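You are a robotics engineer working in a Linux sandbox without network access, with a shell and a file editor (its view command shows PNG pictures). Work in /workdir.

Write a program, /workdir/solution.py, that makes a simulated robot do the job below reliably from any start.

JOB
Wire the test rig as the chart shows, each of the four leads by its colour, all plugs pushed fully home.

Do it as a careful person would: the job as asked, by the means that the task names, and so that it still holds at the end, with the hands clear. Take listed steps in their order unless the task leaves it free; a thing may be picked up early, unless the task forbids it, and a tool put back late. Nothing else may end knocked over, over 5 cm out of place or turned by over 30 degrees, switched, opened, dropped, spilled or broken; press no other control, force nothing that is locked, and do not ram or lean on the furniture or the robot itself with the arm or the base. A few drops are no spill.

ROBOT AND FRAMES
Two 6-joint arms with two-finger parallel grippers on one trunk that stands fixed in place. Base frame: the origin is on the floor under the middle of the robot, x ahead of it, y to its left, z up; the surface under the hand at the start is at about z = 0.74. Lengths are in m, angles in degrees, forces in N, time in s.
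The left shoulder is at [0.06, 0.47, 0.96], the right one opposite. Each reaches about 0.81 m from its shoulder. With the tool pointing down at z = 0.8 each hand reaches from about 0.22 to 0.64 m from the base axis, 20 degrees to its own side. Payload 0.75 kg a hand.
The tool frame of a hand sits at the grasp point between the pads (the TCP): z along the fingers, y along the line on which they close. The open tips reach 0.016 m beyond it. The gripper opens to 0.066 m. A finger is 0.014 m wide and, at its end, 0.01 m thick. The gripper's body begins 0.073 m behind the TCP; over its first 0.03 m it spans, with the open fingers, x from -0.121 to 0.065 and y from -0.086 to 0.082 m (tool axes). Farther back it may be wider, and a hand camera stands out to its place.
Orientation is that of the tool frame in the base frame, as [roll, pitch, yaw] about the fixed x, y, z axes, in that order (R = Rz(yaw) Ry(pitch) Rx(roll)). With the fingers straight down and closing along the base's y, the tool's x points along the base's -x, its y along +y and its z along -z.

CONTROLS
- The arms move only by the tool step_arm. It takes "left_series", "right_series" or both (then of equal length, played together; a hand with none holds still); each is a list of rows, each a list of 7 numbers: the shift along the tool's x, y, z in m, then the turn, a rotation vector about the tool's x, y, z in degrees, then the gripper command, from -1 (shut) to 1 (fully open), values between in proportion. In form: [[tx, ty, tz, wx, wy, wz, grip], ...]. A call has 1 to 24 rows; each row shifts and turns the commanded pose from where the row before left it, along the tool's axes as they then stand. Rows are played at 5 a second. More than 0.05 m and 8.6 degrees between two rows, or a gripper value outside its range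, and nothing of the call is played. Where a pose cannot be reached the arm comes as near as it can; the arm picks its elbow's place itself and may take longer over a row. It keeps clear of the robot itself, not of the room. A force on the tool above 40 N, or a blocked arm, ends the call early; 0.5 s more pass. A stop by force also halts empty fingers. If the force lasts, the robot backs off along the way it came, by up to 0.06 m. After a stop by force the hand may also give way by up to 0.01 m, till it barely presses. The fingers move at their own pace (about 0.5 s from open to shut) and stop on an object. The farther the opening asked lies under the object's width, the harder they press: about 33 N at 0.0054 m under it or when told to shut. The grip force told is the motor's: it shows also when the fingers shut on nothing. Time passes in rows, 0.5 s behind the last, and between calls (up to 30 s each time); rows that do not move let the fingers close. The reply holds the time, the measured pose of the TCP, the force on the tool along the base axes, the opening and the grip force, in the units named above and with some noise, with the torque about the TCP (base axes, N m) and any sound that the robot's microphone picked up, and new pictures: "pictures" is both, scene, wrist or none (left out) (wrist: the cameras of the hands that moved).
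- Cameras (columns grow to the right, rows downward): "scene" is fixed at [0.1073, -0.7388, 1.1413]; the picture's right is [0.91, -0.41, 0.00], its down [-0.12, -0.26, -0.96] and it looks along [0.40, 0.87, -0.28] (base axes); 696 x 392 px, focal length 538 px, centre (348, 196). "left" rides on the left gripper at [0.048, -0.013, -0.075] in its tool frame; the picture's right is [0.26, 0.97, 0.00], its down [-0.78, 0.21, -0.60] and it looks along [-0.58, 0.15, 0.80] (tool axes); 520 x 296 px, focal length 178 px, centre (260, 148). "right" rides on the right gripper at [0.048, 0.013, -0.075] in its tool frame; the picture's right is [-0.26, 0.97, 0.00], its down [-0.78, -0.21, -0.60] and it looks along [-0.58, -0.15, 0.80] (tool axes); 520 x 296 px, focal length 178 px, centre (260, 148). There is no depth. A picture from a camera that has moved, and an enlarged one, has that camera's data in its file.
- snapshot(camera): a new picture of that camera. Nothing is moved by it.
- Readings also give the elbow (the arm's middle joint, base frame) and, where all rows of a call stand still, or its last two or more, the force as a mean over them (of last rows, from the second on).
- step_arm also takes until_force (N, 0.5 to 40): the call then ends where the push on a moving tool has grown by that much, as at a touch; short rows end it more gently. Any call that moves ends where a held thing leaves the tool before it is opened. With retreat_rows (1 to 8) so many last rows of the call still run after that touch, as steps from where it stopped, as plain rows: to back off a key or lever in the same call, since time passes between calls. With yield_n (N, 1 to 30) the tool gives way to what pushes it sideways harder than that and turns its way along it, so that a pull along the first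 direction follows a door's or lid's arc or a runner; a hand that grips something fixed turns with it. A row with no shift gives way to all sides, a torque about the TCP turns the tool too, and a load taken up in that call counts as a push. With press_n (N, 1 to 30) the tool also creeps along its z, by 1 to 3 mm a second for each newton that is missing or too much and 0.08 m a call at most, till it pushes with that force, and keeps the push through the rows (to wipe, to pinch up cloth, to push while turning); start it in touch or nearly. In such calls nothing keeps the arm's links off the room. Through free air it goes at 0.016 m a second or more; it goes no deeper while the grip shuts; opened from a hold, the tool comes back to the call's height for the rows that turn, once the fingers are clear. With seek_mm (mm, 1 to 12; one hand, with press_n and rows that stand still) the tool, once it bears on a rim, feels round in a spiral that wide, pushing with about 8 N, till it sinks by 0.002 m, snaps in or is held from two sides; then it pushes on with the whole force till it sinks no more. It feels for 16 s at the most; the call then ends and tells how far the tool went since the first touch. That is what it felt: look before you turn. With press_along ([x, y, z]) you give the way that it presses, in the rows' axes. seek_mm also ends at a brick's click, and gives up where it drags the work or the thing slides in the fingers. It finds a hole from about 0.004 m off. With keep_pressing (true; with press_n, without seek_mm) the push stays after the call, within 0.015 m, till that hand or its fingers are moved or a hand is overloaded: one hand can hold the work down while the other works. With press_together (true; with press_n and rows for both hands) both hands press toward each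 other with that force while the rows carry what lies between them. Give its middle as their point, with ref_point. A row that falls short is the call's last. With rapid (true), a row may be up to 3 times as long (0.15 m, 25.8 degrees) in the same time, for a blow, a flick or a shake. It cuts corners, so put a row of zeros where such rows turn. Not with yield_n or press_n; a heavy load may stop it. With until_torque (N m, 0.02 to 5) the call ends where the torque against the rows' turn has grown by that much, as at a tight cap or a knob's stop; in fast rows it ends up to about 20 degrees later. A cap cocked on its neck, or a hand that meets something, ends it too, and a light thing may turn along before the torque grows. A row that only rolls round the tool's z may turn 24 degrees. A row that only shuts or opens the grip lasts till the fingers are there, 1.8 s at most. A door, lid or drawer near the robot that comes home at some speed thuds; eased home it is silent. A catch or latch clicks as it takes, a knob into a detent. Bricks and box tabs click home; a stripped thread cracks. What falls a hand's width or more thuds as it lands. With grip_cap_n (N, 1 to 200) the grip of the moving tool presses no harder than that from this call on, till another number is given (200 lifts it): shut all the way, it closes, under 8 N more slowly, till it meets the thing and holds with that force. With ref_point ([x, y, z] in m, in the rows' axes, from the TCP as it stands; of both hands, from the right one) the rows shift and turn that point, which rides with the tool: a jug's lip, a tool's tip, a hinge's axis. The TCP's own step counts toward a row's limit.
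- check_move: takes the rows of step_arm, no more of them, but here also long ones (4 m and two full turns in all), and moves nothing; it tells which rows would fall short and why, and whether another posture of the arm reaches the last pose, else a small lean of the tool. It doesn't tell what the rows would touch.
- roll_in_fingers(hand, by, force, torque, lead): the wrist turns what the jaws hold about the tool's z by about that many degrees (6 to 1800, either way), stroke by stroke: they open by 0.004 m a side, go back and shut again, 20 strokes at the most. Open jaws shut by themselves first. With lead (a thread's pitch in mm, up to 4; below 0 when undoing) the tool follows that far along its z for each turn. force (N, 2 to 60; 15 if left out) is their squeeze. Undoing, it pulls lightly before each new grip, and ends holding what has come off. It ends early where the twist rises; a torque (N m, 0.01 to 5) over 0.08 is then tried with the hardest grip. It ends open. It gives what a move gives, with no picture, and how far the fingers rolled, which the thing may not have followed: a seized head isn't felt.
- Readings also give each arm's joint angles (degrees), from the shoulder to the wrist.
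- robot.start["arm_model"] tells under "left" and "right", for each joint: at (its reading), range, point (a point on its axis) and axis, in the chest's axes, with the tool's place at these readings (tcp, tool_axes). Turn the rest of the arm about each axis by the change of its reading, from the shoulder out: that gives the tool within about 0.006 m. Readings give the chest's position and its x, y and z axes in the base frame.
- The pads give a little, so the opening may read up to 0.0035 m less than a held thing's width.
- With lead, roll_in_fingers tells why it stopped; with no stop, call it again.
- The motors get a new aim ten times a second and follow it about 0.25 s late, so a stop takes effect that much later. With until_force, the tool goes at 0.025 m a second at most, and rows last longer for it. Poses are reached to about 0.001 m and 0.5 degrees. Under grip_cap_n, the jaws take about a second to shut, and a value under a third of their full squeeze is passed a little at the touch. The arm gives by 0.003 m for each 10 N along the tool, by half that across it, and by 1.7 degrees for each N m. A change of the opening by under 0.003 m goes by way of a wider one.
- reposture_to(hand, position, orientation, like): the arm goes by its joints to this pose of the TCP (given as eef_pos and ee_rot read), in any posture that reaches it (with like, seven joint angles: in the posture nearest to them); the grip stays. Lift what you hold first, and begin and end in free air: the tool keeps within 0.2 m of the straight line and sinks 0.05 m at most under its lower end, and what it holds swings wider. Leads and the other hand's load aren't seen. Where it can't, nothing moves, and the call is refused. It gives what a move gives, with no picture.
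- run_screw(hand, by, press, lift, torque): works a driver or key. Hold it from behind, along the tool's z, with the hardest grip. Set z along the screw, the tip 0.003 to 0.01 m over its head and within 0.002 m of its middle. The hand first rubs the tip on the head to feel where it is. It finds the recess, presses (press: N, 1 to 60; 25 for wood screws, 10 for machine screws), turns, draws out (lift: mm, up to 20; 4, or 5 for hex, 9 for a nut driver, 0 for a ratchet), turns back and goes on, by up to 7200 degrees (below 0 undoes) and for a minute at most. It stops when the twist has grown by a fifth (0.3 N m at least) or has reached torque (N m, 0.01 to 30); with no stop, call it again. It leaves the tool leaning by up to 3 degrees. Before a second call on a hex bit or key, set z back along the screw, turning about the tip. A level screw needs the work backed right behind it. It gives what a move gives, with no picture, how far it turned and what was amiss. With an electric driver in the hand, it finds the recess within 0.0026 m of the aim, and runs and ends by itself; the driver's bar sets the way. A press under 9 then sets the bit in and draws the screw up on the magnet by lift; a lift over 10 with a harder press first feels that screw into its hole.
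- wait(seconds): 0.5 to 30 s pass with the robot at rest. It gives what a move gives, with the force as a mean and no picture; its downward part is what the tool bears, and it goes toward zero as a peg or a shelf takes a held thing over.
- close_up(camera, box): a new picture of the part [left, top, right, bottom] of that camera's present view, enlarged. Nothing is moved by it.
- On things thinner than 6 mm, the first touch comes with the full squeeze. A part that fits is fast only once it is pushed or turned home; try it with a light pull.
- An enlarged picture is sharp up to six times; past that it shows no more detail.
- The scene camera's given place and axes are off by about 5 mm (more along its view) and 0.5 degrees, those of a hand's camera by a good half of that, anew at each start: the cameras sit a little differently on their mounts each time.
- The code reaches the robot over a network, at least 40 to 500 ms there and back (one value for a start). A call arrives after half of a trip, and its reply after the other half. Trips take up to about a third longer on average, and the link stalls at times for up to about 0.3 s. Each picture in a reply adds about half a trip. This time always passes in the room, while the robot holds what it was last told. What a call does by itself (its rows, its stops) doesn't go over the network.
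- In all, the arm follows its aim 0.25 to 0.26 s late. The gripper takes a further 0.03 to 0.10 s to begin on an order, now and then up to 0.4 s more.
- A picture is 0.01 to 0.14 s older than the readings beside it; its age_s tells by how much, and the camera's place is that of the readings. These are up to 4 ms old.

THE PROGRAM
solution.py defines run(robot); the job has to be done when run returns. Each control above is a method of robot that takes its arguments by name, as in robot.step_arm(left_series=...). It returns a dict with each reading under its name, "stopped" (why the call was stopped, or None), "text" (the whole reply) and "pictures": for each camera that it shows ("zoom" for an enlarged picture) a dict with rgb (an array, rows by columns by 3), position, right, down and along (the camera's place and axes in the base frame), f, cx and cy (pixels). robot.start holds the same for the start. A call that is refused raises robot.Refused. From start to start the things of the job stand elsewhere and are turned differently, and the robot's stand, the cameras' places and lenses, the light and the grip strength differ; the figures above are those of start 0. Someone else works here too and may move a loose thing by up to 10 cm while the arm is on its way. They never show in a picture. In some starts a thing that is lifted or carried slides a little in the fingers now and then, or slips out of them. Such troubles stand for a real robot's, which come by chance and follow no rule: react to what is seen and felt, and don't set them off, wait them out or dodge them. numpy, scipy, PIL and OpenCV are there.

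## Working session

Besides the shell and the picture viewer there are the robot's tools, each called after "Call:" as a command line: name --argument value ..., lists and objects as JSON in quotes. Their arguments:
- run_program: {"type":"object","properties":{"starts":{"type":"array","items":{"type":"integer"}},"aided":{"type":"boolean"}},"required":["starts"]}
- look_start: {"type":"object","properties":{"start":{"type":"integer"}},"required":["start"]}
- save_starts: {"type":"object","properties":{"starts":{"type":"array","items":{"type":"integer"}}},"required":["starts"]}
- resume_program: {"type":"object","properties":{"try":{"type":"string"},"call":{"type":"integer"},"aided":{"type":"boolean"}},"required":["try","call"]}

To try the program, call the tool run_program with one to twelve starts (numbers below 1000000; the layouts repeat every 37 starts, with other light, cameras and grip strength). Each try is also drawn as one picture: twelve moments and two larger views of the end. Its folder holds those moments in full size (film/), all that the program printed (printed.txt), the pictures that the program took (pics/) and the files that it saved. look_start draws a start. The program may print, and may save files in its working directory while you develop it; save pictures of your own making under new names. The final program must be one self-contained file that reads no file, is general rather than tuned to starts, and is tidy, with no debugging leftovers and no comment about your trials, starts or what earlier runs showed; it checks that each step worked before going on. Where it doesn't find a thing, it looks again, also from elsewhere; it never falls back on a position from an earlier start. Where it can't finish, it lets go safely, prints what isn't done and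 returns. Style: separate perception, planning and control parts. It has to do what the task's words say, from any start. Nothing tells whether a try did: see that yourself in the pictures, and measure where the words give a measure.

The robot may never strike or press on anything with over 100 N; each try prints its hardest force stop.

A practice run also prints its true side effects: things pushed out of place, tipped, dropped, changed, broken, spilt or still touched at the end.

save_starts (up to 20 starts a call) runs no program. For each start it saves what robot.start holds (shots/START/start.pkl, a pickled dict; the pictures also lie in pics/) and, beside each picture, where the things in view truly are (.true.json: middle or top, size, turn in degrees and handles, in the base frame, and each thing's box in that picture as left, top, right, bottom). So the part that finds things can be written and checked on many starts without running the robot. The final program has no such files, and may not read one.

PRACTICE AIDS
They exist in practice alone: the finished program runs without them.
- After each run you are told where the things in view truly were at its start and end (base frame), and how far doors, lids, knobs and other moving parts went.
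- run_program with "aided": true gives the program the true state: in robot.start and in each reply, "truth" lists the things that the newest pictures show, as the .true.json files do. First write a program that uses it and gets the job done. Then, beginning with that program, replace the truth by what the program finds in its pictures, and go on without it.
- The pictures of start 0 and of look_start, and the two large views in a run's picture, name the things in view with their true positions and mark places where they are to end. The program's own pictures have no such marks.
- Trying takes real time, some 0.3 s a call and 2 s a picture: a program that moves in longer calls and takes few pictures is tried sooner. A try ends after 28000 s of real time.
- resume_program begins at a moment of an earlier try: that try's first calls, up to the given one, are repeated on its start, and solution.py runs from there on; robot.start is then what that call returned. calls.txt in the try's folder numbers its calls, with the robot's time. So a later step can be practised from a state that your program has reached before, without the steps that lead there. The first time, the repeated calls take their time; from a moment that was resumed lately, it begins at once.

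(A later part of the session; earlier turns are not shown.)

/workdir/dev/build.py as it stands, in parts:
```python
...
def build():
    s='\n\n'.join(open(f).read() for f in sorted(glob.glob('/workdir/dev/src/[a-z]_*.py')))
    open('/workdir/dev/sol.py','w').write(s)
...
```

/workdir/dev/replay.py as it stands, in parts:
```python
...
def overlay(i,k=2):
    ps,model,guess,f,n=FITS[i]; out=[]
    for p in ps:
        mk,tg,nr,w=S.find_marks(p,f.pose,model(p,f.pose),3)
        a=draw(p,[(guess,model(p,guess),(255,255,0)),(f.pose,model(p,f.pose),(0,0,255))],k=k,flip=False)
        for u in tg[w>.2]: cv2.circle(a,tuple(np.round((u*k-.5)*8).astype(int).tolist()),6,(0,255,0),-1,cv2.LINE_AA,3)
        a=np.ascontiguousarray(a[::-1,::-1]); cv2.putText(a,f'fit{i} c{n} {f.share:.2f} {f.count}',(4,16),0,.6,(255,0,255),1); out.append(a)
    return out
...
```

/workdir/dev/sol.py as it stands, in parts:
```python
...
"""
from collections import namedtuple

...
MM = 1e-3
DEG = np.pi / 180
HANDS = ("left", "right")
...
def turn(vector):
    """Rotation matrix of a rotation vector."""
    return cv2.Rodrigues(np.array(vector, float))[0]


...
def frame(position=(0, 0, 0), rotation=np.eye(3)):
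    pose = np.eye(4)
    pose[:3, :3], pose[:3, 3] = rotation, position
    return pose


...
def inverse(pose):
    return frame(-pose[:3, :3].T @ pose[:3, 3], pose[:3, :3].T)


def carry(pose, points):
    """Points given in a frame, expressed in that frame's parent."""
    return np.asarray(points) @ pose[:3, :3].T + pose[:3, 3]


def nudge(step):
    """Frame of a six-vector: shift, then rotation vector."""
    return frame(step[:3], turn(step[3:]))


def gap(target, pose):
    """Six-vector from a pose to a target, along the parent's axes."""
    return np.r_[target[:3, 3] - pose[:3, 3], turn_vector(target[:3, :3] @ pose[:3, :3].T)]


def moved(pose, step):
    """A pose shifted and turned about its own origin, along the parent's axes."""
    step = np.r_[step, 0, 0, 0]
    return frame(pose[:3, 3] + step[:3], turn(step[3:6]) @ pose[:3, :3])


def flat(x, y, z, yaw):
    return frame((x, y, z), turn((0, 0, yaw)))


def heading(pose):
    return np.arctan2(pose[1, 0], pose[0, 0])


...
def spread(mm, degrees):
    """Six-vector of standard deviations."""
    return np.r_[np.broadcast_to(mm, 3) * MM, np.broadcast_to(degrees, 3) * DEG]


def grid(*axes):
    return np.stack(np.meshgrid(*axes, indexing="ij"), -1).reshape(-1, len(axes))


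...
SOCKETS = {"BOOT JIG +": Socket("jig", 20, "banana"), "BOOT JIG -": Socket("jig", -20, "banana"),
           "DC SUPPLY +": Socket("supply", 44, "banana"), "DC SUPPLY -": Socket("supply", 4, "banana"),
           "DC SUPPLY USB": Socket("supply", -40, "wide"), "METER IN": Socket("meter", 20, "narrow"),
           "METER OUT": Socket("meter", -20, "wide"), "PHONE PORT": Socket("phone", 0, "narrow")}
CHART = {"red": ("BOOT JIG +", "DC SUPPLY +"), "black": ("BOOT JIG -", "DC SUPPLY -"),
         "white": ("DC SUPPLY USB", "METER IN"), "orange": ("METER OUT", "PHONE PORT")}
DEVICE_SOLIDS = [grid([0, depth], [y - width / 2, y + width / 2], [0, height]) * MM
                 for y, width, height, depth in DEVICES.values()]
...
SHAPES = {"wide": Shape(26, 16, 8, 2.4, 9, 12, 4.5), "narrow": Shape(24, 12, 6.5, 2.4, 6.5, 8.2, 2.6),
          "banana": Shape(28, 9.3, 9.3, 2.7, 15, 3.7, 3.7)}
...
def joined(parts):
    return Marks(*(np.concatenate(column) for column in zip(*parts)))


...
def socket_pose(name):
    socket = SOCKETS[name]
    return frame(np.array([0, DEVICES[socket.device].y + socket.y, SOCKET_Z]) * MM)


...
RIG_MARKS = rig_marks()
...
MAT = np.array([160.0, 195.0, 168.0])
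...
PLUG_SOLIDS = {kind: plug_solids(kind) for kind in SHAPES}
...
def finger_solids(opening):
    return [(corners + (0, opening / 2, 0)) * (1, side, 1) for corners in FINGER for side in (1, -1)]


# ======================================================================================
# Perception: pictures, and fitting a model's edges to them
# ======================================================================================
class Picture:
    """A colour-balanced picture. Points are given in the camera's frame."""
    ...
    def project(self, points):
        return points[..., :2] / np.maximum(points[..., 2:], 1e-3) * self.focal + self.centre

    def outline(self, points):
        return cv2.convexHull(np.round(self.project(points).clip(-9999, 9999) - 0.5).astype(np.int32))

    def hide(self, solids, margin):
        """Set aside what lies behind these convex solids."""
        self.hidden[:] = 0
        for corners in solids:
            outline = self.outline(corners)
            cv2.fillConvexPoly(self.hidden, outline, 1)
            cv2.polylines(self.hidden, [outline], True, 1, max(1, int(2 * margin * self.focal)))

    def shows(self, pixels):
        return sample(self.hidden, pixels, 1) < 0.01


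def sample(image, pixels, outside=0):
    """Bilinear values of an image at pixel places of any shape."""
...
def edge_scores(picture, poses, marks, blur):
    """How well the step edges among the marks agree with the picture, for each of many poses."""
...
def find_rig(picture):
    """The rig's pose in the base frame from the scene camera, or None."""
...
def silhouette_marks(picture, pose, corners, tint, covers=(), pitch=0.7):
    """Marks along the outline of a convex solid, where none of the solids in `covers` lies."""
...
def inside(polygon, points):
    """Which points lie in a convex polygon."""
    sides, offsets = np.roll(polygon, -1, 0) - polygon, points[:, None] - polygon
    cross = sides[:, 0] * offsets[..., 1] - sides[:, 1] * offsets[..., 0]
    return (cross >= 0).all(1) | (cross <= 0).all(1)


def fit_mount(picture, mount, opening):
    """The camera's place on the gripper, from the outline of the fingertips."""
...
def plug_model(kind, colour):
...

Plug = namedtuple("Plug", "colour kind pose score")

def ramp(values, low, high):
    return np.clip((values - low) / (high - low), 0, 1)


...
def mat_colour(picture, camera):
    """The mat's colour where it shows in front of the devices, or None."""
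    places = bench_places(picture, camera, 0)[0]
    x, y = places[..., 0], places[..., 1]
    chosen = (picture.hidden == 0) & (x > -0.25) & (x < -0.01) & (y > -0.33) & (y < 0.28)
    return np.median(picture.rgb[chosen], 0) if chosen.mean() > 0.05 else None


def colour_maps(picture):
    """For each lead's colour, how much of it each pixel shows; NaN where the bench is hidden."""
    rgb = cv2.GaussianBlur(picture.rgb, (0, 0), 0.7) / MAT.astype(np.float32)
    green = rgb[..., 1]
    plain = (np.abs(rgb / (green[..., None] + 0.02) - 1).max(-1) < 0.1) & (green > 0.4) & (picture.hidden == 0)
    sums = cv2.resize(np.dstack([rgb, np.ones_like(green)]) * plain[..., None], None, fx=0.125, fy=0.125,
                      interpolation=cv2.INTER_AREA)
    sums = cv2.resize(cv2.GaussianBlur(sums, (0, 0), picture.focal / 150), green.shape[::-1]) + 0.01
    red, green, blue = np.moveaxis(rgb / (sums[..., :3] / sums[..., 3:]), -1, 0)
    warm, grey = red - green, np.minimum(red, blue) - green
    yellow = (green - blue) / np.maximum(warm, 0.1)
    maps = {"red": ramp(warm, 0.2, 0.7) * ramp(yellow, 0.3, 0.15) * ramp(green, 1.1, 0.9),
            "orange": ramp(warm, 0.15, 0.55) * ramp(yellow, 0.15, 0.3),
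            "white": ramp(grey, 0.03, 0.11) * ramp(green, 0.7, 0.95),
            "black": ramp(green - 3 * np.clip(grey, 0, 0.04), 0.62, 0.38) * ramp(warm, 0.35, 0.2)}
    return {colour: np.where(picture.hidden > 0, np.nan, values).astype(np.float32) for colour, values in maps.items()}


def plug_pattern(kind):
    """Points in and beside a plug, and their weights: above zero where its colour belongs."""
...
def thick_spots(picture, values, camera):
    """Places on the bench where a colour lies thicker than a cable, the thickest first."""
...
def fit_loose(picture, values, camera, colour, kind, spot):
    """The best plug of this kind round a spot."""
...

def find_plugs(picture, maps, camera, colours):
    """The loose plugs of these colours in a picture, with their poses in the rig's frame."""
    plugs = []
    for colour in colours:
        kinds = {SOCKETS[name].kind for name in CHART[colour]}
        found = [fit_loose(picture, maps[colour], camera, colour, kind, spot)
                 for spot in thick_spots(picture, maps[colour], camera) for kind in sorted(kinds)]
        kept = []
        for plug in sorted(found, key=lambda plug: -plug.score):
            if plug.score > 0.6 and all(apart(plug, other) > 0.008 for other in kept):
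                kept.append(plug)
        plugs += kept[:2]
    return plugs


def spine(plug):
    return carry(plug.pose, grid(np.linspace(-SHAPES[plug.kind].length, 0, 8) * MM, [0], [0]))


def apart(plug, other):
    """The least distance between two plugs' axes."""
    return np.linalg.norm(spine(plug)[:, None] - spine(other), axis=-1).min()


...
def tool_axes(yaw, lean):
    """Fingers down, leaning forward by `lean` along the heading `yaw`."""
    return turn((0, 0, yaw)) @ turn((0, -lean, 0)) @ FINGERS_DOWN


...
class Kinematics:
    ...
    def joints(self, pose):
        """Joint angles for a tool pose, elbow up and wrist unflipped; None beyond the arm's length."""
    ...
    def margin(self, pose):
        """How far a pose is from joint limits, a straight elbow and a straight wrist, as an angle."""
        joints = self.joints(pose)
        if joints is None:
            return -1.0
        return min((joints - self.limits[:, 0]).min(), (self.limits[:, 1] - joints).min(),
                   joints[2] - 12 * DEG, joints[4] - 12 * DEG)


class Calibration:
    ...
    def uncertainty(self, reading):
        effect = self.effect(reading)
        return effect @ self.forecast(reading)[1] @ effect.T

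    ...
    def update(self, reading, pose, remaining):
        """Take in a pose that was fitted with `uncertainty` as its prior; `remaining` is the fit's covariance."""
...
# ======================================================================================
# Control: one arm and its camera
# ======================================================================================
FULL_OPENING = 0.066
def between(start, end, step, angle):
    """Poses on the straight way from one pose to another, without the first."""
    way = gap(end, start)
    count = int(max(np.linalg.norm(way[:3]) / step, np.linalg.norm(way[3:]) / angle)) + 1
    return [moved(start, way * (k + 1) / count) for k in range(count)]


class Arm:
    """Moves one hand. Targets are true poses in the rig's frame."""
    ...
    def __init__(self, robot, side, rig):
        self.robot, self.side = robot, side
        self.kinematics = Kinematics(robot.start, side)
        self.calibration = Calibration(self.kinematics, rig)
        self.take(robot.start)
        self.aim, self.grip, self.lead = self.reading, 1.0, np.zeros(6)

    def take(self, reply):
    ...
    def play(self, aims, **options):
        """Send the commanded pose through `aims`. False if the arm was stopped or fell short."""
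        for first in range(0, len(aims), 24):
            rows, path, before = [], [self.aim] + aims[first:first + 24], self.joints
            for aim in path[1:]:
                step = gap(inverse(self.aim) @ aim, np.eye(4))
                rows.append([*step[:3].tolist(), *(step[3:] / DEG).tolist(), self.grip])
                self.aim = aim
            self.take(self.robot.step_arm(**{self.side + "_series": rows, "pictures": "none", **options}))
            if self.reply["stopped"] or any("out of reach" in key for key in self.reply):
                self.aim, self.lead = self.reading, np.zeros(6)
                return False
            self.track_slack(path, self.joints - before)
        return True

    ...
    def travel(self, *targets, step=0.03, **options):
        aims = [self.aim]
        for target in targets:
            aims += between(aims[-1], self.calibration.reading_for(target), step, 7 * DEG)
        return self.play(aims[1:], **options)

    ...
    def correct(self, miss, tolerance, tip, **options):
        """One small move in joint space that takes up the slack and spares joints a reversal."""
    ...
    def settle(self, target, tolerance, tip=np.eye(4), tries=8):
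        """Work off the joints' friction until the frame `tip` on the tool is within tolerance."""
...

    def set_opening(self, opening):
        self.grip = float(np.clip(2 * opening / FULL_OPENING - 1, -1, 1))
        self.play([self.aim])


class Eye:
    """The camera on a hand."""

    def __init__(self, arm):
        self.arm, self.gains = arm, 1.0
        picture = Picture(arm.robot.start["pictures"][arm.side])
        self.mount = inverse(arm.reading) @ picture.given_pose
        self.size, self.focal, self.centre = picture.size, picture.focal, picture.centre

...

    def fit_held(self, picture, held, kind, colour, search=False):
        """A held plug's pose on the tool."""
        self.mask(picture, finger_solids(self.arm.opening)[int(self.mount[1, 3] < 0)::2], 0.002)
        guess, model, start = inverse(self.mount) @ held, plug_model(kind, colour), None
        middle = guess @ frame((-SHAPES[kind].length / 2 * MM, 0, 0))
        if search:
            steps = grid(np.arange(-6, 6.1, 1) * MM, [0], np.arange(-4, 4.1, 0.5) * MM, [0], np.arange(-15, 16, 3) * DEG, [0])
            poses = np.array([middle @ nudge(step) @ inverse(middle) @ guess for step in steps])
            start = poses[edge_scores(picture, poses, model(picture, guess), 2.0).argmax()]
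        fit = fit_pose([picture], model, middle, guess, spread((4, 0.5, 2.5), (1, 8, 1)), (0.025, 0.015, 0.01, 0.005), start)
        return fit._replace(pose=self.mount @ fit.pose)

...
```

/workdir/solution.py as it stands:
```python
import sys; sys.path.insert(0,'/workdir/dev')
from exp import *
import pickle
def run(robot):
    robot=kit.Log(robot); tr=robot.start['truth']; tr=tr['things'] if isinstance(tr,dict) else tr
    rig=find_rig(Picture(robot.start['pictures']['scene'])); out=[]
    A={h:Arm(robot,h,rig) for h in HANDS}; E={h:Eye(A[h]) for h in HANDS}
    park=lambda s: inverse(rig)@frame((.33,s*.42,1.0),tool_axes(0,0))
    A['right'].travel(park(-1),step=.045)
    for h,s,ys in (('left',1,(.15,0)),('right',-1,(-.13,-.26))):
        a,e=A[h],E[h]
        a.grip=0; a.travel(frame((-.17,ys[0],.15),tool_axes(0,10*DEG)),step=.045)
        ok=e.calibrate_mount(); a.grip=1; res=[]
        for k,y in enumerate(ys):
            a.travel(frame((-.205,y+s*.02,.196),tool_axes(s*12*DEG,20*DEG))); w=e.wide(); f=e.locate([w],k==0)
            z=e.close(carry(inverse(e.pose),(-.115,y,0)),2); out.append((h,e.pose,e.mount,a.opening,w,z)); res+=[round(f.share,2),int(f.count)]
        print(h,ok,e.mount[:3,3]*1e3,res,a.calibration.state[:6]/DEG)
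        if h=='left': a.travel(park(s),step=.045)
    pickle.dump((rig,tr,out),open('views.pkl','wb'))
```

```bash
cd /workdir; python - <<'EOF'
p='dev/src/e_plugs.py'; s=open(p).read()
s=s.replace('Plug = namedtuple("Plug", "colour kind pose score")','''# `room` is the free width of mat to the left and right of the place where a plug is gripped.
Plug = namedtuple("Plug", "colour kind pose score room", defaults=(1.0, (0.02, 0.02)))''')
s=s.replace('''    """For each lead's colour, how much of it each pixel shows; NaN where the bench is hidden."""''','''    """How much of each lead's colour, and of the mat's, each pixel shows; NaN where the bench is hidden."""''')
s=s.replace('''ramp(warm, 0.35, 0.2)}''','''ramp(warm, 0.35, 0.2),
            "mat": plain}''')
a=s.index('def find_plugs'); b=s.index('def spine')
s=s[:a]+'''def on_mat(picture, maps, camera, plug):
    angles = np.arange(0, 360, 10) * DEG
    ring = np.c_[32 * np.cos(angles) - 12, 20 * np.sin(angles), 0 * angles] * MM
    seen = sample(maps["mat"], picture.project(carry(inverse(camera) @ plug.pose, ring)), np.nan)
    return np.nansum(seen) > 0.55 * np.isfinite(seen).sum()


def room_beside(picture, maps, camera, plug):
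    """How far the mat is free of leads on either side of the place where a plug is gripped."""
    pose, half = inverse(camera) @ plug.pose, SHAPES[plug.kind].width / 2 * MM
    along, widths = np.arange(-23, -7, 1.5) * MM, np.arange(0, 0.021, 0.001)
    body = picture.outline(carry(pose, PLUG_SOLIDS[plug.kind][0] * (1, 1.3, 1.3)))[:, 0]
    room = []
    for side in (1, -1):
        pixels = picture.project(carry(pose, grid(along, side * (half + widths), [0])))
        own = inside(body, pixels)
        taken = np.max([np.nan_to_num(sample(maps[colour], pixels)) * ~(own & (colour in (plug.colour, "black")))
                        for colour in CHART], 0)
        blocked = (taken > 0.7).reshape(len(along), -1).sum(0) >= 2
        room.append(widths[blocked.argmax()] if blocked.any() else widths[-1])
    return tuple(room)


def find_plugs(picture, maps, camera, colours):
    """The loose plugs of these colours in a picture, with their poses in the rig's frame."""
    plugs = []
    for colour in colours:
        kinds = {SOCKETS[name].kind for name in CHART[colour]}
        found = [fit_loose(picture, maps[colour], camera, colour, kind, spot)
                 for spot in thick_spots(picture, maps[colour], camera) for kind in sorted(kinds)]
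        kept = []
        for plug in sorted(found, key=lambda plug: -plug.score):
            if plug.score > 0.6 and on_mat(picture, maps, camera, plug) and all(apart(plug, o) > 0.008 for o in kept):
                kept.append(plug._replace(room=room_beside(picture, maps, camera, plug)))
        plugs += kept[:2]
    return plugs


def in_view(picture, camera, plug):
    points = np.c_[plug_pattern(plug.kind)[0], np.zeros(len(plug_pattern(plug.kind)[1]))]
    return picture.shows(picture.project(carry(inverse(camera) @ plug.pose, points))).mean() > 0.9


'''+s[b:]
open(p,'w').write(s)

p='dev/src/k_kinematics.py'; s=open(p).read()
s=s.replace('''"""How far a pose is from joint limits, a straight elbow and a straight wrist, as an angle."""''','''"""How far a pose is from joint limits, a straight elbow and a straight or flipped wrist, as an angle."""''')
s=s.replace('''joints[2] - 12 * DEG, joints[4] - 12 * DEG)''','''joints[2] - 12 * DEG, joints[4] - 12 * DEG, 115 * DEG - abs(joints[3]))''')
open(p,'w').write(s)

p='dev/src/m_arm.py'; s=open(p).read()
a=s.index('class Eye')
s=s[:a].rstrip()+'\n'
s=s.replace('''# Control: one arm and its camera''','# Control: one arm')
s=s.replace('''    def set_opening(self, opening):
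        self.grip = float(np.clip(2 * opening / FULL_OPENING - 1, -1, 1))
        self.play([self.aim])
''','''    def creep(self, target, tolerance, tip, axis, stride):
        """One stride along an axis of the rig, steering onto the target's line."""
        step = 0.8 * self.miss(target, tip)
        step[axis] = stride
        return self.correct(step, tolerance, tip)

    def strain(self, axis):
        """How far the commanded place lies beyond the measured one; the push grows with it."""
        return (self.aim - self.reading)[:3, 3] @ self.calibration.rig[:3, axis]

    def relax(self):
        self.play(between(self.aim, self.reading, 0.01, 4 * DEG))

    def ask_opening(self, opening):
        self.grip = float(np.clip(2 * opening / FULL_OPENING - 1, -1, 1))

    def set_opening(self, opening):
        self.ask_opening(opening)
        self.play([self.aim])
''')
s=s.replace('''        self.aim, self.grip, self.lead = self.reading, 1.0, np.zeros(6)
''','''        self.aim, self.grip, self.lead, self.sounds = self.reading, 1.0, np.zeros(6), ""
''')
s=s.replace('''            if self.reply["stopped"] or any("out of reach" in key for key in self.reply):''','''            self.sounds += str(self.reply.get("heard", ""))
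            if self.reply["stopped"]:''')
open(p,'w').write(s)
EOF
cat > dev/src/l_plan.py <<'EOF'
# ======================================================================================
# Planning: grasps, and the order of the plugs
# ======================================================================================

GRIP_BACK = 0.016
STANDOFF = 0.022
CARRY_Z = 0.058
TRAVEL_Z = 0.105
LEANS = np.arange(5, 46, 5) * DEG
ROBOT_DECK = np.array([(-0.3, -0.6, 0), (0.19, 0.6, 0.835)])
GRIPPER_BODY = grid(np.linspace(-0.121, 0.065, 10), np.linspace(-0.086, 0.086, 9), [-0.103, -0.073])
COLOUR_OF = {name: colour for colour, names in CHART.items() for name in names}

Grasp = namedtuple("Grasp", "ease hand lean")


def tip_of(kind):
    return frame((SHAPES[kind].nose * MM, 0, 0))


def laid(x, y, yaw, kind):
    return flat(x, y, SHAPES[kind].height / 2 * MM, yaw)


def levelled(pose):
    return flat(*pose[:3, 3], heading(pose))


def grip_on(kind, lean):
    """The tool in a plug's frame, with the fingertips level with the plug's underside."""
    height = 8.9 * np.sin(lean) + 15.3 * np.cos(lean) - SHAPES[kind].height / 2
    return frame((-GRIP_BACK, 0, height * MM), tool_axes(0, lean))


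def hover_on(kind, lean):
    return moved(grip_on(kind, lean), (-0.017 * lean, 0, 0.045))


def before_socket(name, distance):
    """A plug's pose with its tip this far in front of a socket."""
    return socket_pose(name) @ frame((-distance, 0, 0)) @ inverse(tip_of(SOCKETS[name].kind))


def view_pose(side, x, y):
    """A tool pose from which the hand's camera sees the mat round a place."""
    level = turn((0, -20 * DEG, 0)) @ tool_axes((-14 if side == "left" else 14) * DEG, 0)
    return frame((x - 0.1, y, 0.2), level)


def in_box(points, corners, margin):
    return ((points > corners.min(0) - margin) & (points < corners.max(0) + margin)).all(1).any()


def hand_is_clear(pose, opening, rig):
    """Whether a hand at this pose keeps off the devices, the bench and the robot's own deck."""
    blades = np.array(finger_solids(opening)[:2])
    shares = np.linspace(0, 1, 9)[:, None, None, None, None]
    fingers = carry(pose, (shares * blades[:, :, None] + (1 - shares) * blades[:, None]).reshape(-1, 3))
    body = carry(pose, GRIPPER_BODY)
    return not (any(in_box(fingers, solid, 0.002) or in_box(body, solid, 0.008) for solid in DEVICE_SOLIDS)
                or body[:, 2].min() < 0.015 or in_box(carry(rig, body), ROBOT_DECK, 0.005))


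def ease_of(arm, poses, openings):
    """The least margin of the arm at these tool poses; below zero where one is out of reach or not clear."""
    margin = min(arm.margin(pose) for pose in poses)
    clear = margin > 0 and all(hand_is_clear(pose, opening, arm.calibration.rig) for pose, opening in zip(poses, openings))
    return min(margin, 12 * DEG) if clear else -1.0


def plan_grasp(hands, plug, goals, leans=LEANS):
    """The hand and lean that best take a plug from where it lies through the poses `goals`, or None."""
    start, width, options = levelled(plug.pose), SHAPES[plug.kind].width * MM, []
    for hand in hands:
        for lean in leans:
            grip = grip_on(plug.kind, lean)
            poses = [start @ hover_on(plug.kind, lean), start @ grip] + [goal @ grip for goal in goals]
            ease = ease_of(hand.arm, poses, [width + 0.02, width + 0.012] + [width] * len(goals))
            if ease > 0:
                options.append(Grasp(ease - 0.15 * abs(lean - 25 * DEG) - 1.5 * DEG * hand.parked, hand, lean))
    return max(options, key=lambda grasp: grasp.ease, default=None)


def plan_connection(hands, plug, name):
    return plan_grasp(hands, plug, [socket_pose(name), before_socket(name, STANDOFF + 0.01)])


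def plan_relay(hands, plug, name, others):
    """A grasp, and a place to lay the plug down from which it can be taken to its socket; or None."""
    y = socket_pose(name)[1, 3]
    places = [plug._replace(pose=laid(x, y + dy, yaw, plug.kind))
              for x, dy, yaw in grid([-0.07, -0.11, -0.05], [0, 0.035, -0.035, 0.07, -0.07], np.array([0, -20, 20]) * DEG)]
    places.sort(key=lambda place: sum(apart(place, other) < 0.03 for other in others))
    for place in places:
        grasp = plan_grasp(hands, plug, [place.pose, moved(place.pose, (0, 0, 0.04))], np.arange(-20, 46, 10) * DEG)
        if grasp and plan_connection(hands, place, name):
            return grasp, place.pose
    return None


def under_cable(plug, name):
    """How much the cable from a socket would hang in the way of the fingers at a loose plug, from 0 to 1."""
    x, y, _ = carry(plug.pose, (-GRIP_BACK, 0, 0))
    return ramp(x, -0.16, -0.08) * ramp(abs(y - socket_pose(name)[1, 3]), 0.04, 0.025)


def choose_move(seen, wanted, plugged, failures):
    """The loose plug and the socket to take next: the one with most room, that blocks the others least."""
    moves = []
    for plug in seen:
        for name in wanted:
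            if (COLOUR_OF[name], SOCKETS[name].kind) != (plug.colour, plug.kind):
                continue
            twins = [other for other in seen if other is not plug and other[:2] == plug[:2]]
            rivals = [other for other in CHART[plug.colour] if other != name and other in wanted]
            crossed = any((plug.pose - twin.pose)[1, 3] * (socket_pose(name) - socket_pose(rival))[1, 3] < 0
                          for twin in twins for rival in rivals)
            cost = (6 * ramp(min(plug.room), 0.01, 0.003) + 8 * (1 - plug.score) + 3 * failures[name] + 20 * crossed
                    + 3 * sum(under_cable(other, name) for other in seen if other is not plug)
                    + 2 * sum(under_cable(plug, other) for other in plugged)
                    + 4 * abs(plug.pose - socket_pose(name))[1, 3] + 3 * socket_pose(name)[1, 3])
            moves.append((cost, plug, name))
    return min(moves, key=lambda move: move[0])[1:] if moves else None
EOF
cat > dev/src/n_eye.py <<'EOF'
# ======================================================================================
# Control: the camera on a hand
# ======================================================================================

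class Eye:
    """Takes a hand's pictures and keeps its arm's calibration true by them."""

    def __init__(self, arm):
        picture = Picture(arm.robot.start["pictures"][arm.side])
        self.arm, self.gains, self.located = arm, 1.0, False
        self.size, self.focal, self.centre = picture.size, picture.focal, picture.centre
        self.mount, self.mount_known = inverse(arm.reading) @ picture.given_pose, False
        self.find_mount(picture)

    @property
    def pose(self):
        return self.arm.pose @ self.mount

    def find_mount(self, picture):
        fit = fit_mount(picture, self.mount, self.arm.opening)
        if fit.share > 0.7:
            self.mount, self.mount_known = inverse(fit.pose), True

    def mask(self, picture, on_tool=(), in_rig=(), margin=0.012):
        solids = [carry(inverse(self.mount), solid) for solid in on_tool]
        picture.hide(solids + [carry(inverse(self.pose), solid) for solid in in_rig], margin)

    def close(self, point, zoom):
        """An enlarged picture round a point of the rig's frame."""
        point, half = carry(inverse(self.pose), point), self.size / zoom / 2
        middle = np.clip(point[:2] / point[2] * self.focal + self.centre, half, self.size - half)
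        box = np.round(np.r_[middle - half, middle + half]).astype(int).tolist()
        return Picture(self.arm.robot.close_up(camera=self.arm.side, box=box)["pictures"]["zoom"], self.gains)

    def look(self, carried=()):
        """Take a picture and correct the arm's calibration by it. Returns it, and whether the rig showed."""
        self.arm.play([self.arm.aim], pictures="wrist")
        picture = Picture(self.arm.reply["pictures"][self.arm.side], self.gains)
        if not self.mount_known and self.arm.opening > 0.05:
            self.find_mount(picture)
        self.mask(picture, finger_solids(self.arm.opening) + list(carried))
        found = self.located and self.locate(picture, False) or self.locate(picture, True)
        self.located |= found
        mat = mat_colour(picture, self.pose)
        if mat is not None:
            self.gains = self.gains * MAT / mat
            picture.rgb *= (MAT / mat).astype(np.float32)
        return picture, found

    def locate(self, picture, search):
        arm, guess, start = self.arm, inverse(self.pose), None
        pivot = guess @ frame(arm.pose[:3, 3])
        if search:
            turns = grid(*[np.arange(-9, 9.1, 1.5) * DEG] * 3)
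            poses = np.array([pivot @ frame(rotation=turn(vector)) @ inverse(pivot) @ guess for vector in turns])
            start = poses[edge_scores(picture, poses, RIG_MARKS, 2.5).argmax()]
        fit = fit_pose([picture], lambda *_: RIG_MARKS, pivot, guess, arm.calibration.uncertainty(arm.reading),
                       (0.05, 0.04, 0.03, 0.02, 0.012, 0.007, 0.004), start)
        found = fit.share > 0.55 and fit.count > 50
        if found:
            arm.calibration.update(arm.reading, inverse(self.mount @ fit.pose), fit.covariance)
        return found

    def loose_plugs(self, picture, colours):
        self.mask(picture, finger_solids(self.arm.opening), DEVICE_SOLIDS, 0.006)
        return find_plugs(picture, colour_maps(picture), self.pose, colours)

    def fit_held(self, plug, search):
        """The pose on the tool of a plug that was last known to be held as `plug`."""
        middle = frame((-SHAPES[plug.kind].length / 2 * MM, 0, 0))
        picture = self.close((self.arm.pose @ plug.pose @ middle)[:3, 3], 3)
        self.mask(picture, finger_solids(self.arm.opening)[int(self.mount[1, 3] < 0)::2], margin=0.002)
        guess, model, start = inverse(self.mount) @ plug.pose, plug_model(plug.kind, plug.colour), None
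        if search:
            steps = grid(np.arange(-8, 8.1, 1) * MM, [0], np.arange(-4, 4.1, 0.5) * MM, [0], np.arange(-21, 22, 3) * DEG, [0])
            poses = np.array([guess @ middle @ nudge(step) @ inverse(middle) for step in steps])
            start = poses[edge_scores(picture, poses, model(picture, guess), 2.0).argmax()]
        fit = fit_pose([picture], model, guess @ middle, guess, spread((4, 0.5, 2.5), (1, 8, 1)),
                       (0.025, 0.015, 0.01, 0.005), start)
        return fit._replace(pose=self.mount @ fit.pose)
EOF
cat > dev/src/o_hand.py <<'EOF'
# ======================================================================================
# Control: what a hand does with a plug
# ======================================================================================

class Trouble(Exception):
    """A step did not work."""


class Hand:
    FINE = spread((1.5, 0.3, 0.3), 0.7)

    def __init__(self, robot, side, rig):
        self.side, self.parked = side, False
        self.arm = Arm(robot, side, rig)
        self.eye = Eye(self.arm)
        self.held = None

    def move(self, *targets, step=0.03):
        if not self.arm.travel(*targets, step=step):
            raise Trouble(f"the {self.side} arm was stopped on its way")

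    def go(self, target):
        """Move the empty hand there, over the devices and the leads."""
        self.parked, here = False, self.arm.pose
        ways = [moved(pose, (0, 0, TRAVEL_Z - pose[2, 3])) for pose in (here, target) if pose[2, 3] < TRAVEL_Z]
        near = np.linalg.norm((here - target)[:2, 3]) < 0.02 and abs(wrap(heading(here) - heading(target))) < 0.3
        self.move(*([] if near else ways), target, step=0.04)

    def park(self):
        if not self.parked:
            place = frame((0.33, 0.42 if self.side == "left" else -0.42, 1.0), tool_axes(0, 0))
            self.go(inverse(self.arm.calibration.rig) @ place)
            self.parked = True

    def survey(self, x, y, colours):
        """Look down on the mat round a place. Returns the picture and the loose plugs in it."""
        self.arm.ask_opening(FULL_OPENING)
        self.go(view_pose(self.side, x, y))
        self.eye.look()
        picture = self.eye.close((x - 0.01, y, 0), 2)
        return picture, self.eye.loose_plugs(picture, colours)

    def hover(self, plug, lean):
        """Go over a loose plug and return it as it shows from there."""
        self.arm.ask_opening(SHAPES[plug.kind].width * MM + 0.02)
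        target = levelled(plug.pose) @ hover_on(plug.kind, lean)
        self.go(target)
        self.arm.settle(target, spread(6, 3), tries=2)
        self.eye.look()
        found = self.eye.loose_plugs(self.eye.close(spine(plug)[2], 2.5), [plug.colour])
        return min(found, key=lambda other: np.linalg.norm(spine(other) - spine(plug)), default=None)

    def pick(self, plug, lean):
        """Lower the fingers round a plug and shut them."""
        arm, width = self.arm, SHAPES[plug.kind].width * MM
        left, right = np.clip(np.array(plug.room) - 0.005, 0.0025, 0.006)
        target = levelled(plug.pose) @ moved(grip_on(plug.kind, lean), (0, (left - right) / 2, 0))
        arm.ask_opening(width + left + right)
        self.move(moved(target, (0, 0, 0.022)), step=0.015)
        if self.lower(target) > 0.006:
            raise Trouble("the fingers came down on something")
        pose = inverse(arm.pose) @ plug.pose
        pose[1, 3] = 0
        arm.set_opening(0)
        self.held = plug._replace(pose=pose)
        self.check_grip()

    def lower(self, target):
        """Creep down to a pose or until something bears the hand. Returns the height that is left."""
        arm, tip, free = self.arm, frame((0, 0, 0.013)), None
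        for _ in range(20):
            miss = arm.miss(target, tip)
            height, aside = -miss[2], np.linalg.norm(miss[:2])
            if free is None or height > 0.011:
                free = arm.strain(2)
            if height < 0.0006 or free - arm.strain(2) > 0.004:
                break
            stride = 0.0007 if aside > 0.0015 and 0.009 < height < 0.016 else min(0.004, height + 0.0005)
            if not arm.creep(target, spread((0.6, 0.6, 2), 1.2), tip, 2, -stride):
                break
        return -arm.miss(target, tip)[2]

    def check_grip(self):
        if not -0.0036 < self.arm.opening - SHAPES[self.held.kind].width * MM < 0.0015:
            self.held = None
            raise Trouble("the plug is not in the fingers")

    def look_at_held(self):
        """Locate the rig, and the plug in the fingers."""
        self.check_grip()
        body = carry(self.held.pose, PLUG_SOLIDS[self.held.kind][0])
        if not self.eye.look([body])[1]:
            raise Trouble("the rig does not show")
        for search in (False, True):
            fit = self.eye.fit_held(self.held, search)
            if fit.share > 0.6:
                self.held = self.held._replace(pose=fit.pose)
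                return
        raise Trouble("the plug does not show in the fingers")

    def holding_at(self, pose):
        """The tool pose that puts the held plug at `pose`."""
        return pose @ inverse(self.held.pose)

    def carry_to(self, pose):
        here = self.arm.pose @ self.held.pose
        ways = [flat(min(way[0, 3], -0.035), way[1, 3], CARRY_Z, heading(way)) for way in (here, pose)]
        self.move(*map(self.holding_at, ways + [pose]), step=0.015)
        self.check_grip()

    def glide_in(self, name, offset):
        """Steer the held plug's tip into a socket. False if it meets the panel instead."""
        arm, kind, free, looked = self.arm, self.held.kind, None, False
        mouth = moved(before_socket(name, 0), (0, *offset))
        for _ in range(35):
            tip = self.held.pose @ tip_of(kind)
            miss = arm.miss(self.holding_at(mouth), tip)
            depth, aside = -miss[0], np.abs(miss[1:3]).max()
            if depth > -0.006 and not looked:
                self.look_at_held()
                looked = True
                continue
            if free is None or depth < -0.002:
                free = arm.strain(0)
            if depth > 0.003 or arm.strain(0) - free > 0.008:
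                return depth > 0.003
            stride = 0.003 if depth < -0.009 else 0.0005 if aside > 0.0008 and depth > -0.004 else 0.0015
            if not arm.creep(self.holding_at(mouth), self.FINE, tip, 0, stride):
                break
        return False

    def depth_left(self, name):
        return self.arm.miss(self.holding_at(socket_pose(name)), self.held.pose)[0]

    def push_home(self, name):
        """Push the entered plug until it snaps in and goes no deeper."""
        arm = self.arm
        arm.sounds = ""
        for _ in range(3):
            for _ in range(20):
                home = arm.sounds or self.depth_left(name) < 0.0003
                if np.linalg.norm(arm.force) > (24 if home else 34) or self.depth_left(name) < -0.004:
                    break
                if not arm.play([moved(arm.aim, arm.calibration.rig[:3, 0] * 0.002)]):
                    break
            self.look_at_held()
            if self.depth_left(name) < (0.0015 if arm.sounds else 0.0005):
                return
            arm.relax()
        raise Trouble("the plug does not go home")

    def insert(self, name):
        start = before_socket(name, STANDOFF)
        self.carry_to(start)
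        for offset in np.array([(0, 0), (0, 0), (0, 1), (0, -1), (1, 0), (-1, 0)]) * MM:
            self.look_at_held()
            self.move(self.holding_at(start), step=0.01)
            if self.glide_in(name, offset):
                return self.push_home(name)
            self.move(self.holding_at(start), step=0.01)
        raise Trouble("the plug does not enter")

    def let_go(self):
        """Open the fingers a little and lift them clear."""
        self.arm.relax()
        self.arm.set_opening(min(self.arm.opening + 0.012, FULL_OPENING))
        self.held = None
        self.arm.travel(moved(self.arm.pose, (-0.008, 0, 0.04)), step=0.012)

    def lay_down(self, pose):
        self.carry_to(moved(pose, (0, 0, 0.02)))
        self.lower(self.holding_at(pose))
        self.let_go()
EOF
cat > dev/src/z_job.py <<'EOF'
# ======================================================================================
# The job
# ======================================================================================

class Job:
    """Keeps track of the plugs and works through the chart."""

    FIRST_VIEWS = [(-0.09, 0.14), (-0.09, -0.06), (-0.09, -0.25)]
    MORE_VIEWS = [(x, y) for x in (-0.06, -0.17) for y in (0.3, 0.17, 0.04, -0.09, -0.22, -0.35)]
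    TRIES = 5

    def __init__(self, robot, rig):
        self.rig, self.hands = rig, [Hand(robot, side, rig) for side in HANDS]
        self.seen, self.plugged, self.failures = [], [], Counter()

    @property
    def wanted(self):
        return [name for name in SOCKETS if name not in self.plugged and self.failures[name] < self.TRIES]

    def use(self, hand):
        for other in self.hands:
            if other is not hand:
                other.park()
        return hand

    def survey(self, x, y):
        """Look at the mat round a place and bring the list of loose plugs up to date."""
        across = carry(self.rig, (x, y, 0))[1] + 0.08 * (self.hands[1].parked - self.hands[0].parked)
        hand = self.use(self.hands[int(across < 0)])
        colours = [colour for colour, names in CHART.items() if not set(names) <= set(self.plugged)]
        picture, found = hand.survey(x, y, colours)
        self.seen = [plug for plug in self.seen if not in_view(picture, hand.eye.pose, plug)]
        self.note(found)

    def note(self, found):
        plugs, self.seen = sorted(found + self.seen, key=lambda plug: -plug.score), []
        for plug in plugs:
            same = [other for other in self.seen if other.colour == plug.colour]
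            loose = sum(name not in self.plugged for name in CHART[plug.colour])
            if len(same) < loose and all(apart(plug, other) > 0.008 for other in same):
                self.seen.append(plug)

    def forget(self, plug):
        self.seen = [other for other in self.seen if other is not plug]

    def next_move(self):
        """A plug and its socket; looks all over the mat while there is none."""
        for place in [None] + self.MORE_VIEWS:
            if place:
                self.survey(*place)
            move = choose_move(self.seen, self.wanted, self.plugged, self.failures)
            if move:
                return move
        return None

    def connect(self, plug, name):
        grasp, place = plan_connection(self.hands, plug, name), None
        if grasp is None:
            relay = plan_relay(self.hands, plug, name, [other for other in self.seen if other is not plug])
            if relay is None:
                raise Trouble("no hand reaches the plug")
            grasp, place = relay
        hand = self.use(grasp.hand)
        self.forget(plug)
        found = hand.hover(plug, grasp.lean)
        if found is None or found.kind != plug.kind or np.linalg.norm(spine(found) - spine(plug), axis=1).max() > 0.015:
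            raise Trouble("the plug is not where it was seen")
        try:
            hand.pick(found, grasp.lean)
            if place is None:
                hand.insert(name)
                self.plugged.append(name)
                print(f"{plug.colour} lead: plugged into {name}")
            else:
                hand.lay_down(place)
        finally:
            self.free(hand, name, found)

    def free(self, hand, name, plug):
        """Leave the hand empty and clear; a plug that is not in its socket goes back on the mat."""
        if hand.held and name not in self.plugged:
            try:
                hand.lay_down(laid(-0.08, socket_pose(name)[1, 3], 0, plug.kind))
            except Trouble:
                pass
        if hand.held or hand.arm.pose[2, 3] < 0.07:
            hand.let_go()

    def work(self):
        for place in self.FIRST_VIEWS:
            self.survey(*place)
        while self.wanted:
            move = self.next_move()
            if move is None:
                break
            plug, name = move
            try:
                self.connect(plug, name)
            except Trouble as trouble:
                self.failures[name] += 1
                print(f"{plug.colour} lead to {name}: {trouble}")
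            if self.wanted:
                others = [other for other in self.seen if other.colour == plug.colour]
                x, y, _ = spine(others[0] if others and name in self.plugged else plug)[4]
                self.seen = [other for other in self.seen if other.colour != plug.colour]
                self.survey(np.clip(x, -0.13, -0.08), y)


def run(robot):
    rig = find_rig(Picture(robot.start["pictures"]["scene"]))
    job = Job(robot, rig)
    job.work()
    for hand in job.hands:
        hand.park()
    missing = [name for name in SOCKETS if name not in job.plugged]
    print("Not done: " + ", ".join(missing) if missing else "All eight plugs are home.")
EOF
sed -i 's/^from collections import namedtuple/from collections import Counter, namedtuple/' dev/src/a_geometry.py
cat > dev/tracer.py <<'EOF'
"""dev wrapper: runs sol.run with a trace file and overlays"""
import sys,os; sys.path.insert(0,'/workdir/dev')
import numpy as np, cv2, kit
np.set_printoptions(precision=1,suppress=True,linewidth=220)
U=np.r_[[1e3]*3,[57.3]*3]
def install(S,robot,pics=True):
    F=open('trace.txt','w'); os.makedirs('ov',exist_ok=True)
    def T(*a): print(f'c{robot.n}',*a,file=F,flush=True)
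    def P(M): return f'({M[0,3]*1e3:.1f},{M[1,3]*1e3:.1f},{M[2,3]*1e3:.1f} y{S.heading(M)*57.3:.0f} p{-np.arcsin(M[2,0])*57.3:.1f} r{np.arctan2(M[2,1],M[2,2])*57.3:.0f})'
    def fmt(x):
        if isinstance(x,S.Plug): return f'{x.colour[0]}{x.kind[0]}{P(x.pose)} s{x.score:.2f} room{x.room[0]*1e3:.0f}/{x.room[1]*1e3:.0f}'
        if isinstance(x,S.Fit): return f'fit{P(x.pose)} {x.share:.2f} {x.count}'
        if isinstance(x,S.Hand): return x.side
        if isinstance(x,S.Grasp): return f'grasp {x.hand.side} lean{x.lean*57.3:.0f} ease{x.ease*57.3:.0f}'
        if isinstance(x,np.ndarray): return P(x) if x.shape==(4,4) else str(x*1e3) if x.size<7 else '.'
        if isinstance(x,(list,tuple)): return '['+', '.join(map(fmt,x))+']'
        if isinstance(x,(float,np.floating)): return f'{x:.4f}'
        if isinstance(x,(str,int,bool,np.bool_,type(None))): return str(x)
        return '.'
    def wrap(o,n,pre=False,args=True):
        if not hasattr(o,n): return
        f=getattr(o,n)
        def g(*a,**k):
            if pre: T('>',n,*map(fmt,a))
            try: r=f(*a,**k)
            except S.Trouble as t: T('!!',n,t); raise
            if not pre or r is not None: T('=',n,*(map(fmt,a) if args and not pre else []),'->',fmt(r))
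            return r
        setattr(o,n,g)
    for n in 'survey hover pick insert glide_in push_home let_go lay_down park carry_to lower reseat inspect'.split(): wrap(S.Hand,n,True)
    for n in 'fit_held fit_seated'.split(): wrap(S.Eye,n,args=False)
    for n in 'choose_move plan_connection plan_relay'.split(): wrap(S,n,args=False)
    hands={}
    hi=S.Hand.__init__
    def init(s,*a): hi(s,*a); hands[s.side]=s; T('mount',s.side,s.eye.mount_known,s.eye.mount[:3,3]*1e3)
    S.Hand.__init__=init
    pl=S.Arm.play
    def play(s,aims,**k):
        r=pl(s,aims,**k); h=hands[s.side]
        w='tip'+P(s.pose@h.held.pose@S.tip_of(h.held.kind)) if h.held else 'tcp'+P(s.pose@S.frame(rotation=S.FINGERS_DOWN))
        extra={k:v for k,v in s.reply.items() if not k.startswith(('left_','right_','chest','t','pictures','stops')) and v}
        T('  ',s.side[0],len(aims),w,'lead',(s.aim-s.reading)[:3,3]*1e3,'F',s.force,f'o{s.opening*1e3:.1f} q4 {s.joints[3]*57.3:.0f} q5 {s.joints[4]*57.3:.0f}',extra or ''); return r
    S.Arm.play=play
    def save(p,items,tag):
        if not pics: return
        a=(255*(p.rgb.clip(0,255)/255)**.8).astype(np.uint8)[:,:,::-1].copy()
        for pose,pts,col in items:
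            for u in p.project(S.carry(pose,pts)):
                if np.abs(u).max()<5000: cv2.circle(a,tuple(np.round((u-.5)*8).astype(int).tolist()),4,col,-1,cv2.LINE_AA,3)
        a=np.ascontiguousarray(a[::-1,::-1]); cv2.putText(a,f'c{robot.n} {tag}',(4,16),0,.55,(255,0,255),1,cv2.LINE_AA)
        cv2.imwrite(f'ov/{robot.n:04d}_{tag.split()[0]}.jpg',a,[1,92])
    fp=S.fit_pose
    def fit_pose(ps,model,*a,**k):
        f=fp(ps,model,*a,**k); who=sys._getframe(1).f_code.co_name
        if who=='locate': T('   loc',f'{f.share:.2f}',f.count,S.gap(S.inverse(f.pose),S.inverse(a[1]))*U)
        if who in('locate','fit_held','fit_seated'): save(ps[0],[(f.pose,model(ps[0],f.pose).point[::2],(255,0,255) if who!='locate' else (0,0,255))],f'{who} {f.share:.2f}')
        return f
    S.fit_pose=fit_pose
    fi=S.find_plugs
    def find_plugs(p,maps,C,cols):
        r=fi(p,maps,C,cols); g=S.inverse(C)
        save(p,[(g@q.pose,S.joined([S.silhouette_marks(p,g@q.pose,s,S.ANY,pitch=2) for s in S.PLUG_SOLIDS[q.kind][:2]]).point,(255,0,0)) for q in r],'find '+' '.join(f'{q.colour[0]}{q.kind[0]}{q.score:.2f}' for q in r)); return r
    S.find_plugs=find_plugs
    return T
def traced(S,robot):
    robot=kit.Log(robot); install(S,robot); S.run(robot)
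EOF
cat > dev/mk.py <<'EOF'
"""build solution.py: the program itself, plus (unless 'final') a tracing wrapper"""
import sys; sys.path.insert(0,'/workdir/dev'); import build; build.build()
s=open('/workdir/dev/sol.py').read()
if 'final' not in sys.argv:
    s+='''

import sys as _sys; _sys.path.insert(0,'/workdir/dev')
import tracer as _t
class _S:
    def __getattr__(s,n): return _G[n] if n in _G else object.__getattribute__(s,n)
    def __setattr__(s,n,v): _G[n]=v
_G=run.__globals__; _run=run
def run(robot):
    robot=_t.kit.Log(robot); _t.install(_S(),robot); _run(robot)
'''
open('/workdir/solution.py','w').write(s)
EOF
cat > dev/ov.py <<'EOF'
"""ov.py RUNGLOB first last [tag] [cols]"""
import sys,glob,cv2; sys.path.insert(0,'/workdir/dev'); from grid import grid
d=glob.glob(f'/workdir/runs/{sys.argv[1]}')[0]; a,b=int(sys.argv[2]),int(sys.argv[3]); tag=sys.argv[4] if len(sys.argv)>4 else ''
fs=[f for f in sorted(glob.glob(d+'/ov/*.jpg')) if a<=int(f.split('/')[-1][:4])<=b and any(t in f.split('/')[-1] for t in tag.split(','))]
print(len(fs)); grid([cv2.resize(cv2.imread(f),(520,296)) for f in fs[:24]],int(sys.argv[5]) if len(sys.argv)>5 else 4,'/workdir/view/g.png')
EOF
python dev/mk.py; python -c "import solution"
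```

```text
(no output)
```

Call:
run_program --starts '[0]'

```text
start 0: the program ran to its end; ended at 1650 s after 1501 calls; force stops 0; side effects: none; picture: runs/014_start0/film.png
truly, at the start (base frame, m): red test lead middle [0.322, 0.224, 0.743]; red banana plug middle [0.403, 0.304, 0.745], turned -62.0 degrees; red banana plug middle [0.433, 0.247, 0.745], turned -62.0 degrees; black test lead middle [0.28, 0.035, 0.743]; black banana plug middle [0.355, 0.121, 0.745], turned -58.0 degrees; black banana plug middle [0.391, 0.067, 0.745], turned -57.0 degrees; white test lead middle [0.229, 0.05, 0.775]; white wide plug middle [0.325, 0.071, 0.744], turned -98.0 degrees; white narrow plug middle [0.323, 0.0, 0.744], turned -101.0 degrees; orange test lead middle [0.269, -0.094, 0.742]; orange wide plug middle [0.381, -0.074, 0.744], turned -91.0 degrees; orange narrow plug middle [0.369, -0.13, 0.743], turned -90.0 degrees; black contact bar middle [0.385, 0.44, 0.751], turned -90.0 degrees; yellow torch module middle [0.45, 0.44, 0.751], turned -90.0 degrees; small mid-frame middle [0.371, -0.436, 0.754], turned -90.0 degrees; green charger board middle [0.385, 0.51, 0.755], turned -90.0 degrees
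truly, at the end (base frame, m): red test lead middle [0.339, 0.163, 0.762]; red banana plug middle [0.444, 0.225, 0.78], turned -90.0 degrees; red banana plug middle [0.444, 0.104, 0.78], turned -90.0 degrees; black test lead middle [0.339, 0.124, 0.762]; black banana plug middle [0.444, 0.185, 0.78], turned -90.0 degrees; black banana plug middle [0.444, 0.064, 0.78], turned -90.0 degrees; white test lead middle [0.312, 0.03, 0.752]; white wide plug middle [0.442, 0.02, 0.78], turned -90.0 degrees; white narrow plug middle [0.35, -0.065, 0.743], turned -128.0 degrees; orange test lead middle [0.34, -0.158, 0.761]; orange wide plug middle [0.443, -0.106, 0.78], turned -90.0 degrees; orange narrow plug middle [0.442, -0.215, 0.779], turned -90.0 degrees; black contact bar middle [0.385, 0.44, 0.751], turned -90.0 degrees; small mid-frame middle [0.371, -0.436, 0.754], turned -90.0 degrees; green charger board middle [0.385, 0.51, 0.755], turned -90.0 degrees; yellow torch module middle [0.45, 0.44, 0.751], turned -90.0 degrees
orange lead to PHONE PORT: the plug does not go home
orange lead: plugged into METER OUT
white lead to METER IN: the plug does not go home
white lead to DC SUPPLY USB: the plug does not go home
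black lead: plugged into DC SUPPLY -
black lead: plugged into BOOT JIG -
red lead to DC SUPPLY +: the plug is not where it was seen
orange lead: plugged into PHONE PORT
white lead to METER IN: the plug does not go home
white lead: plugged into DC SUPPLY USB
red lead: plugged into DC SUPPLY +
red lead: plugged into BOOT JIG +
white lead to METER IN: the plug does not go home
white lead to METER IN: the plug does not go home
white lead to METER IN: the plug does not enter
Not done: METER IN
```

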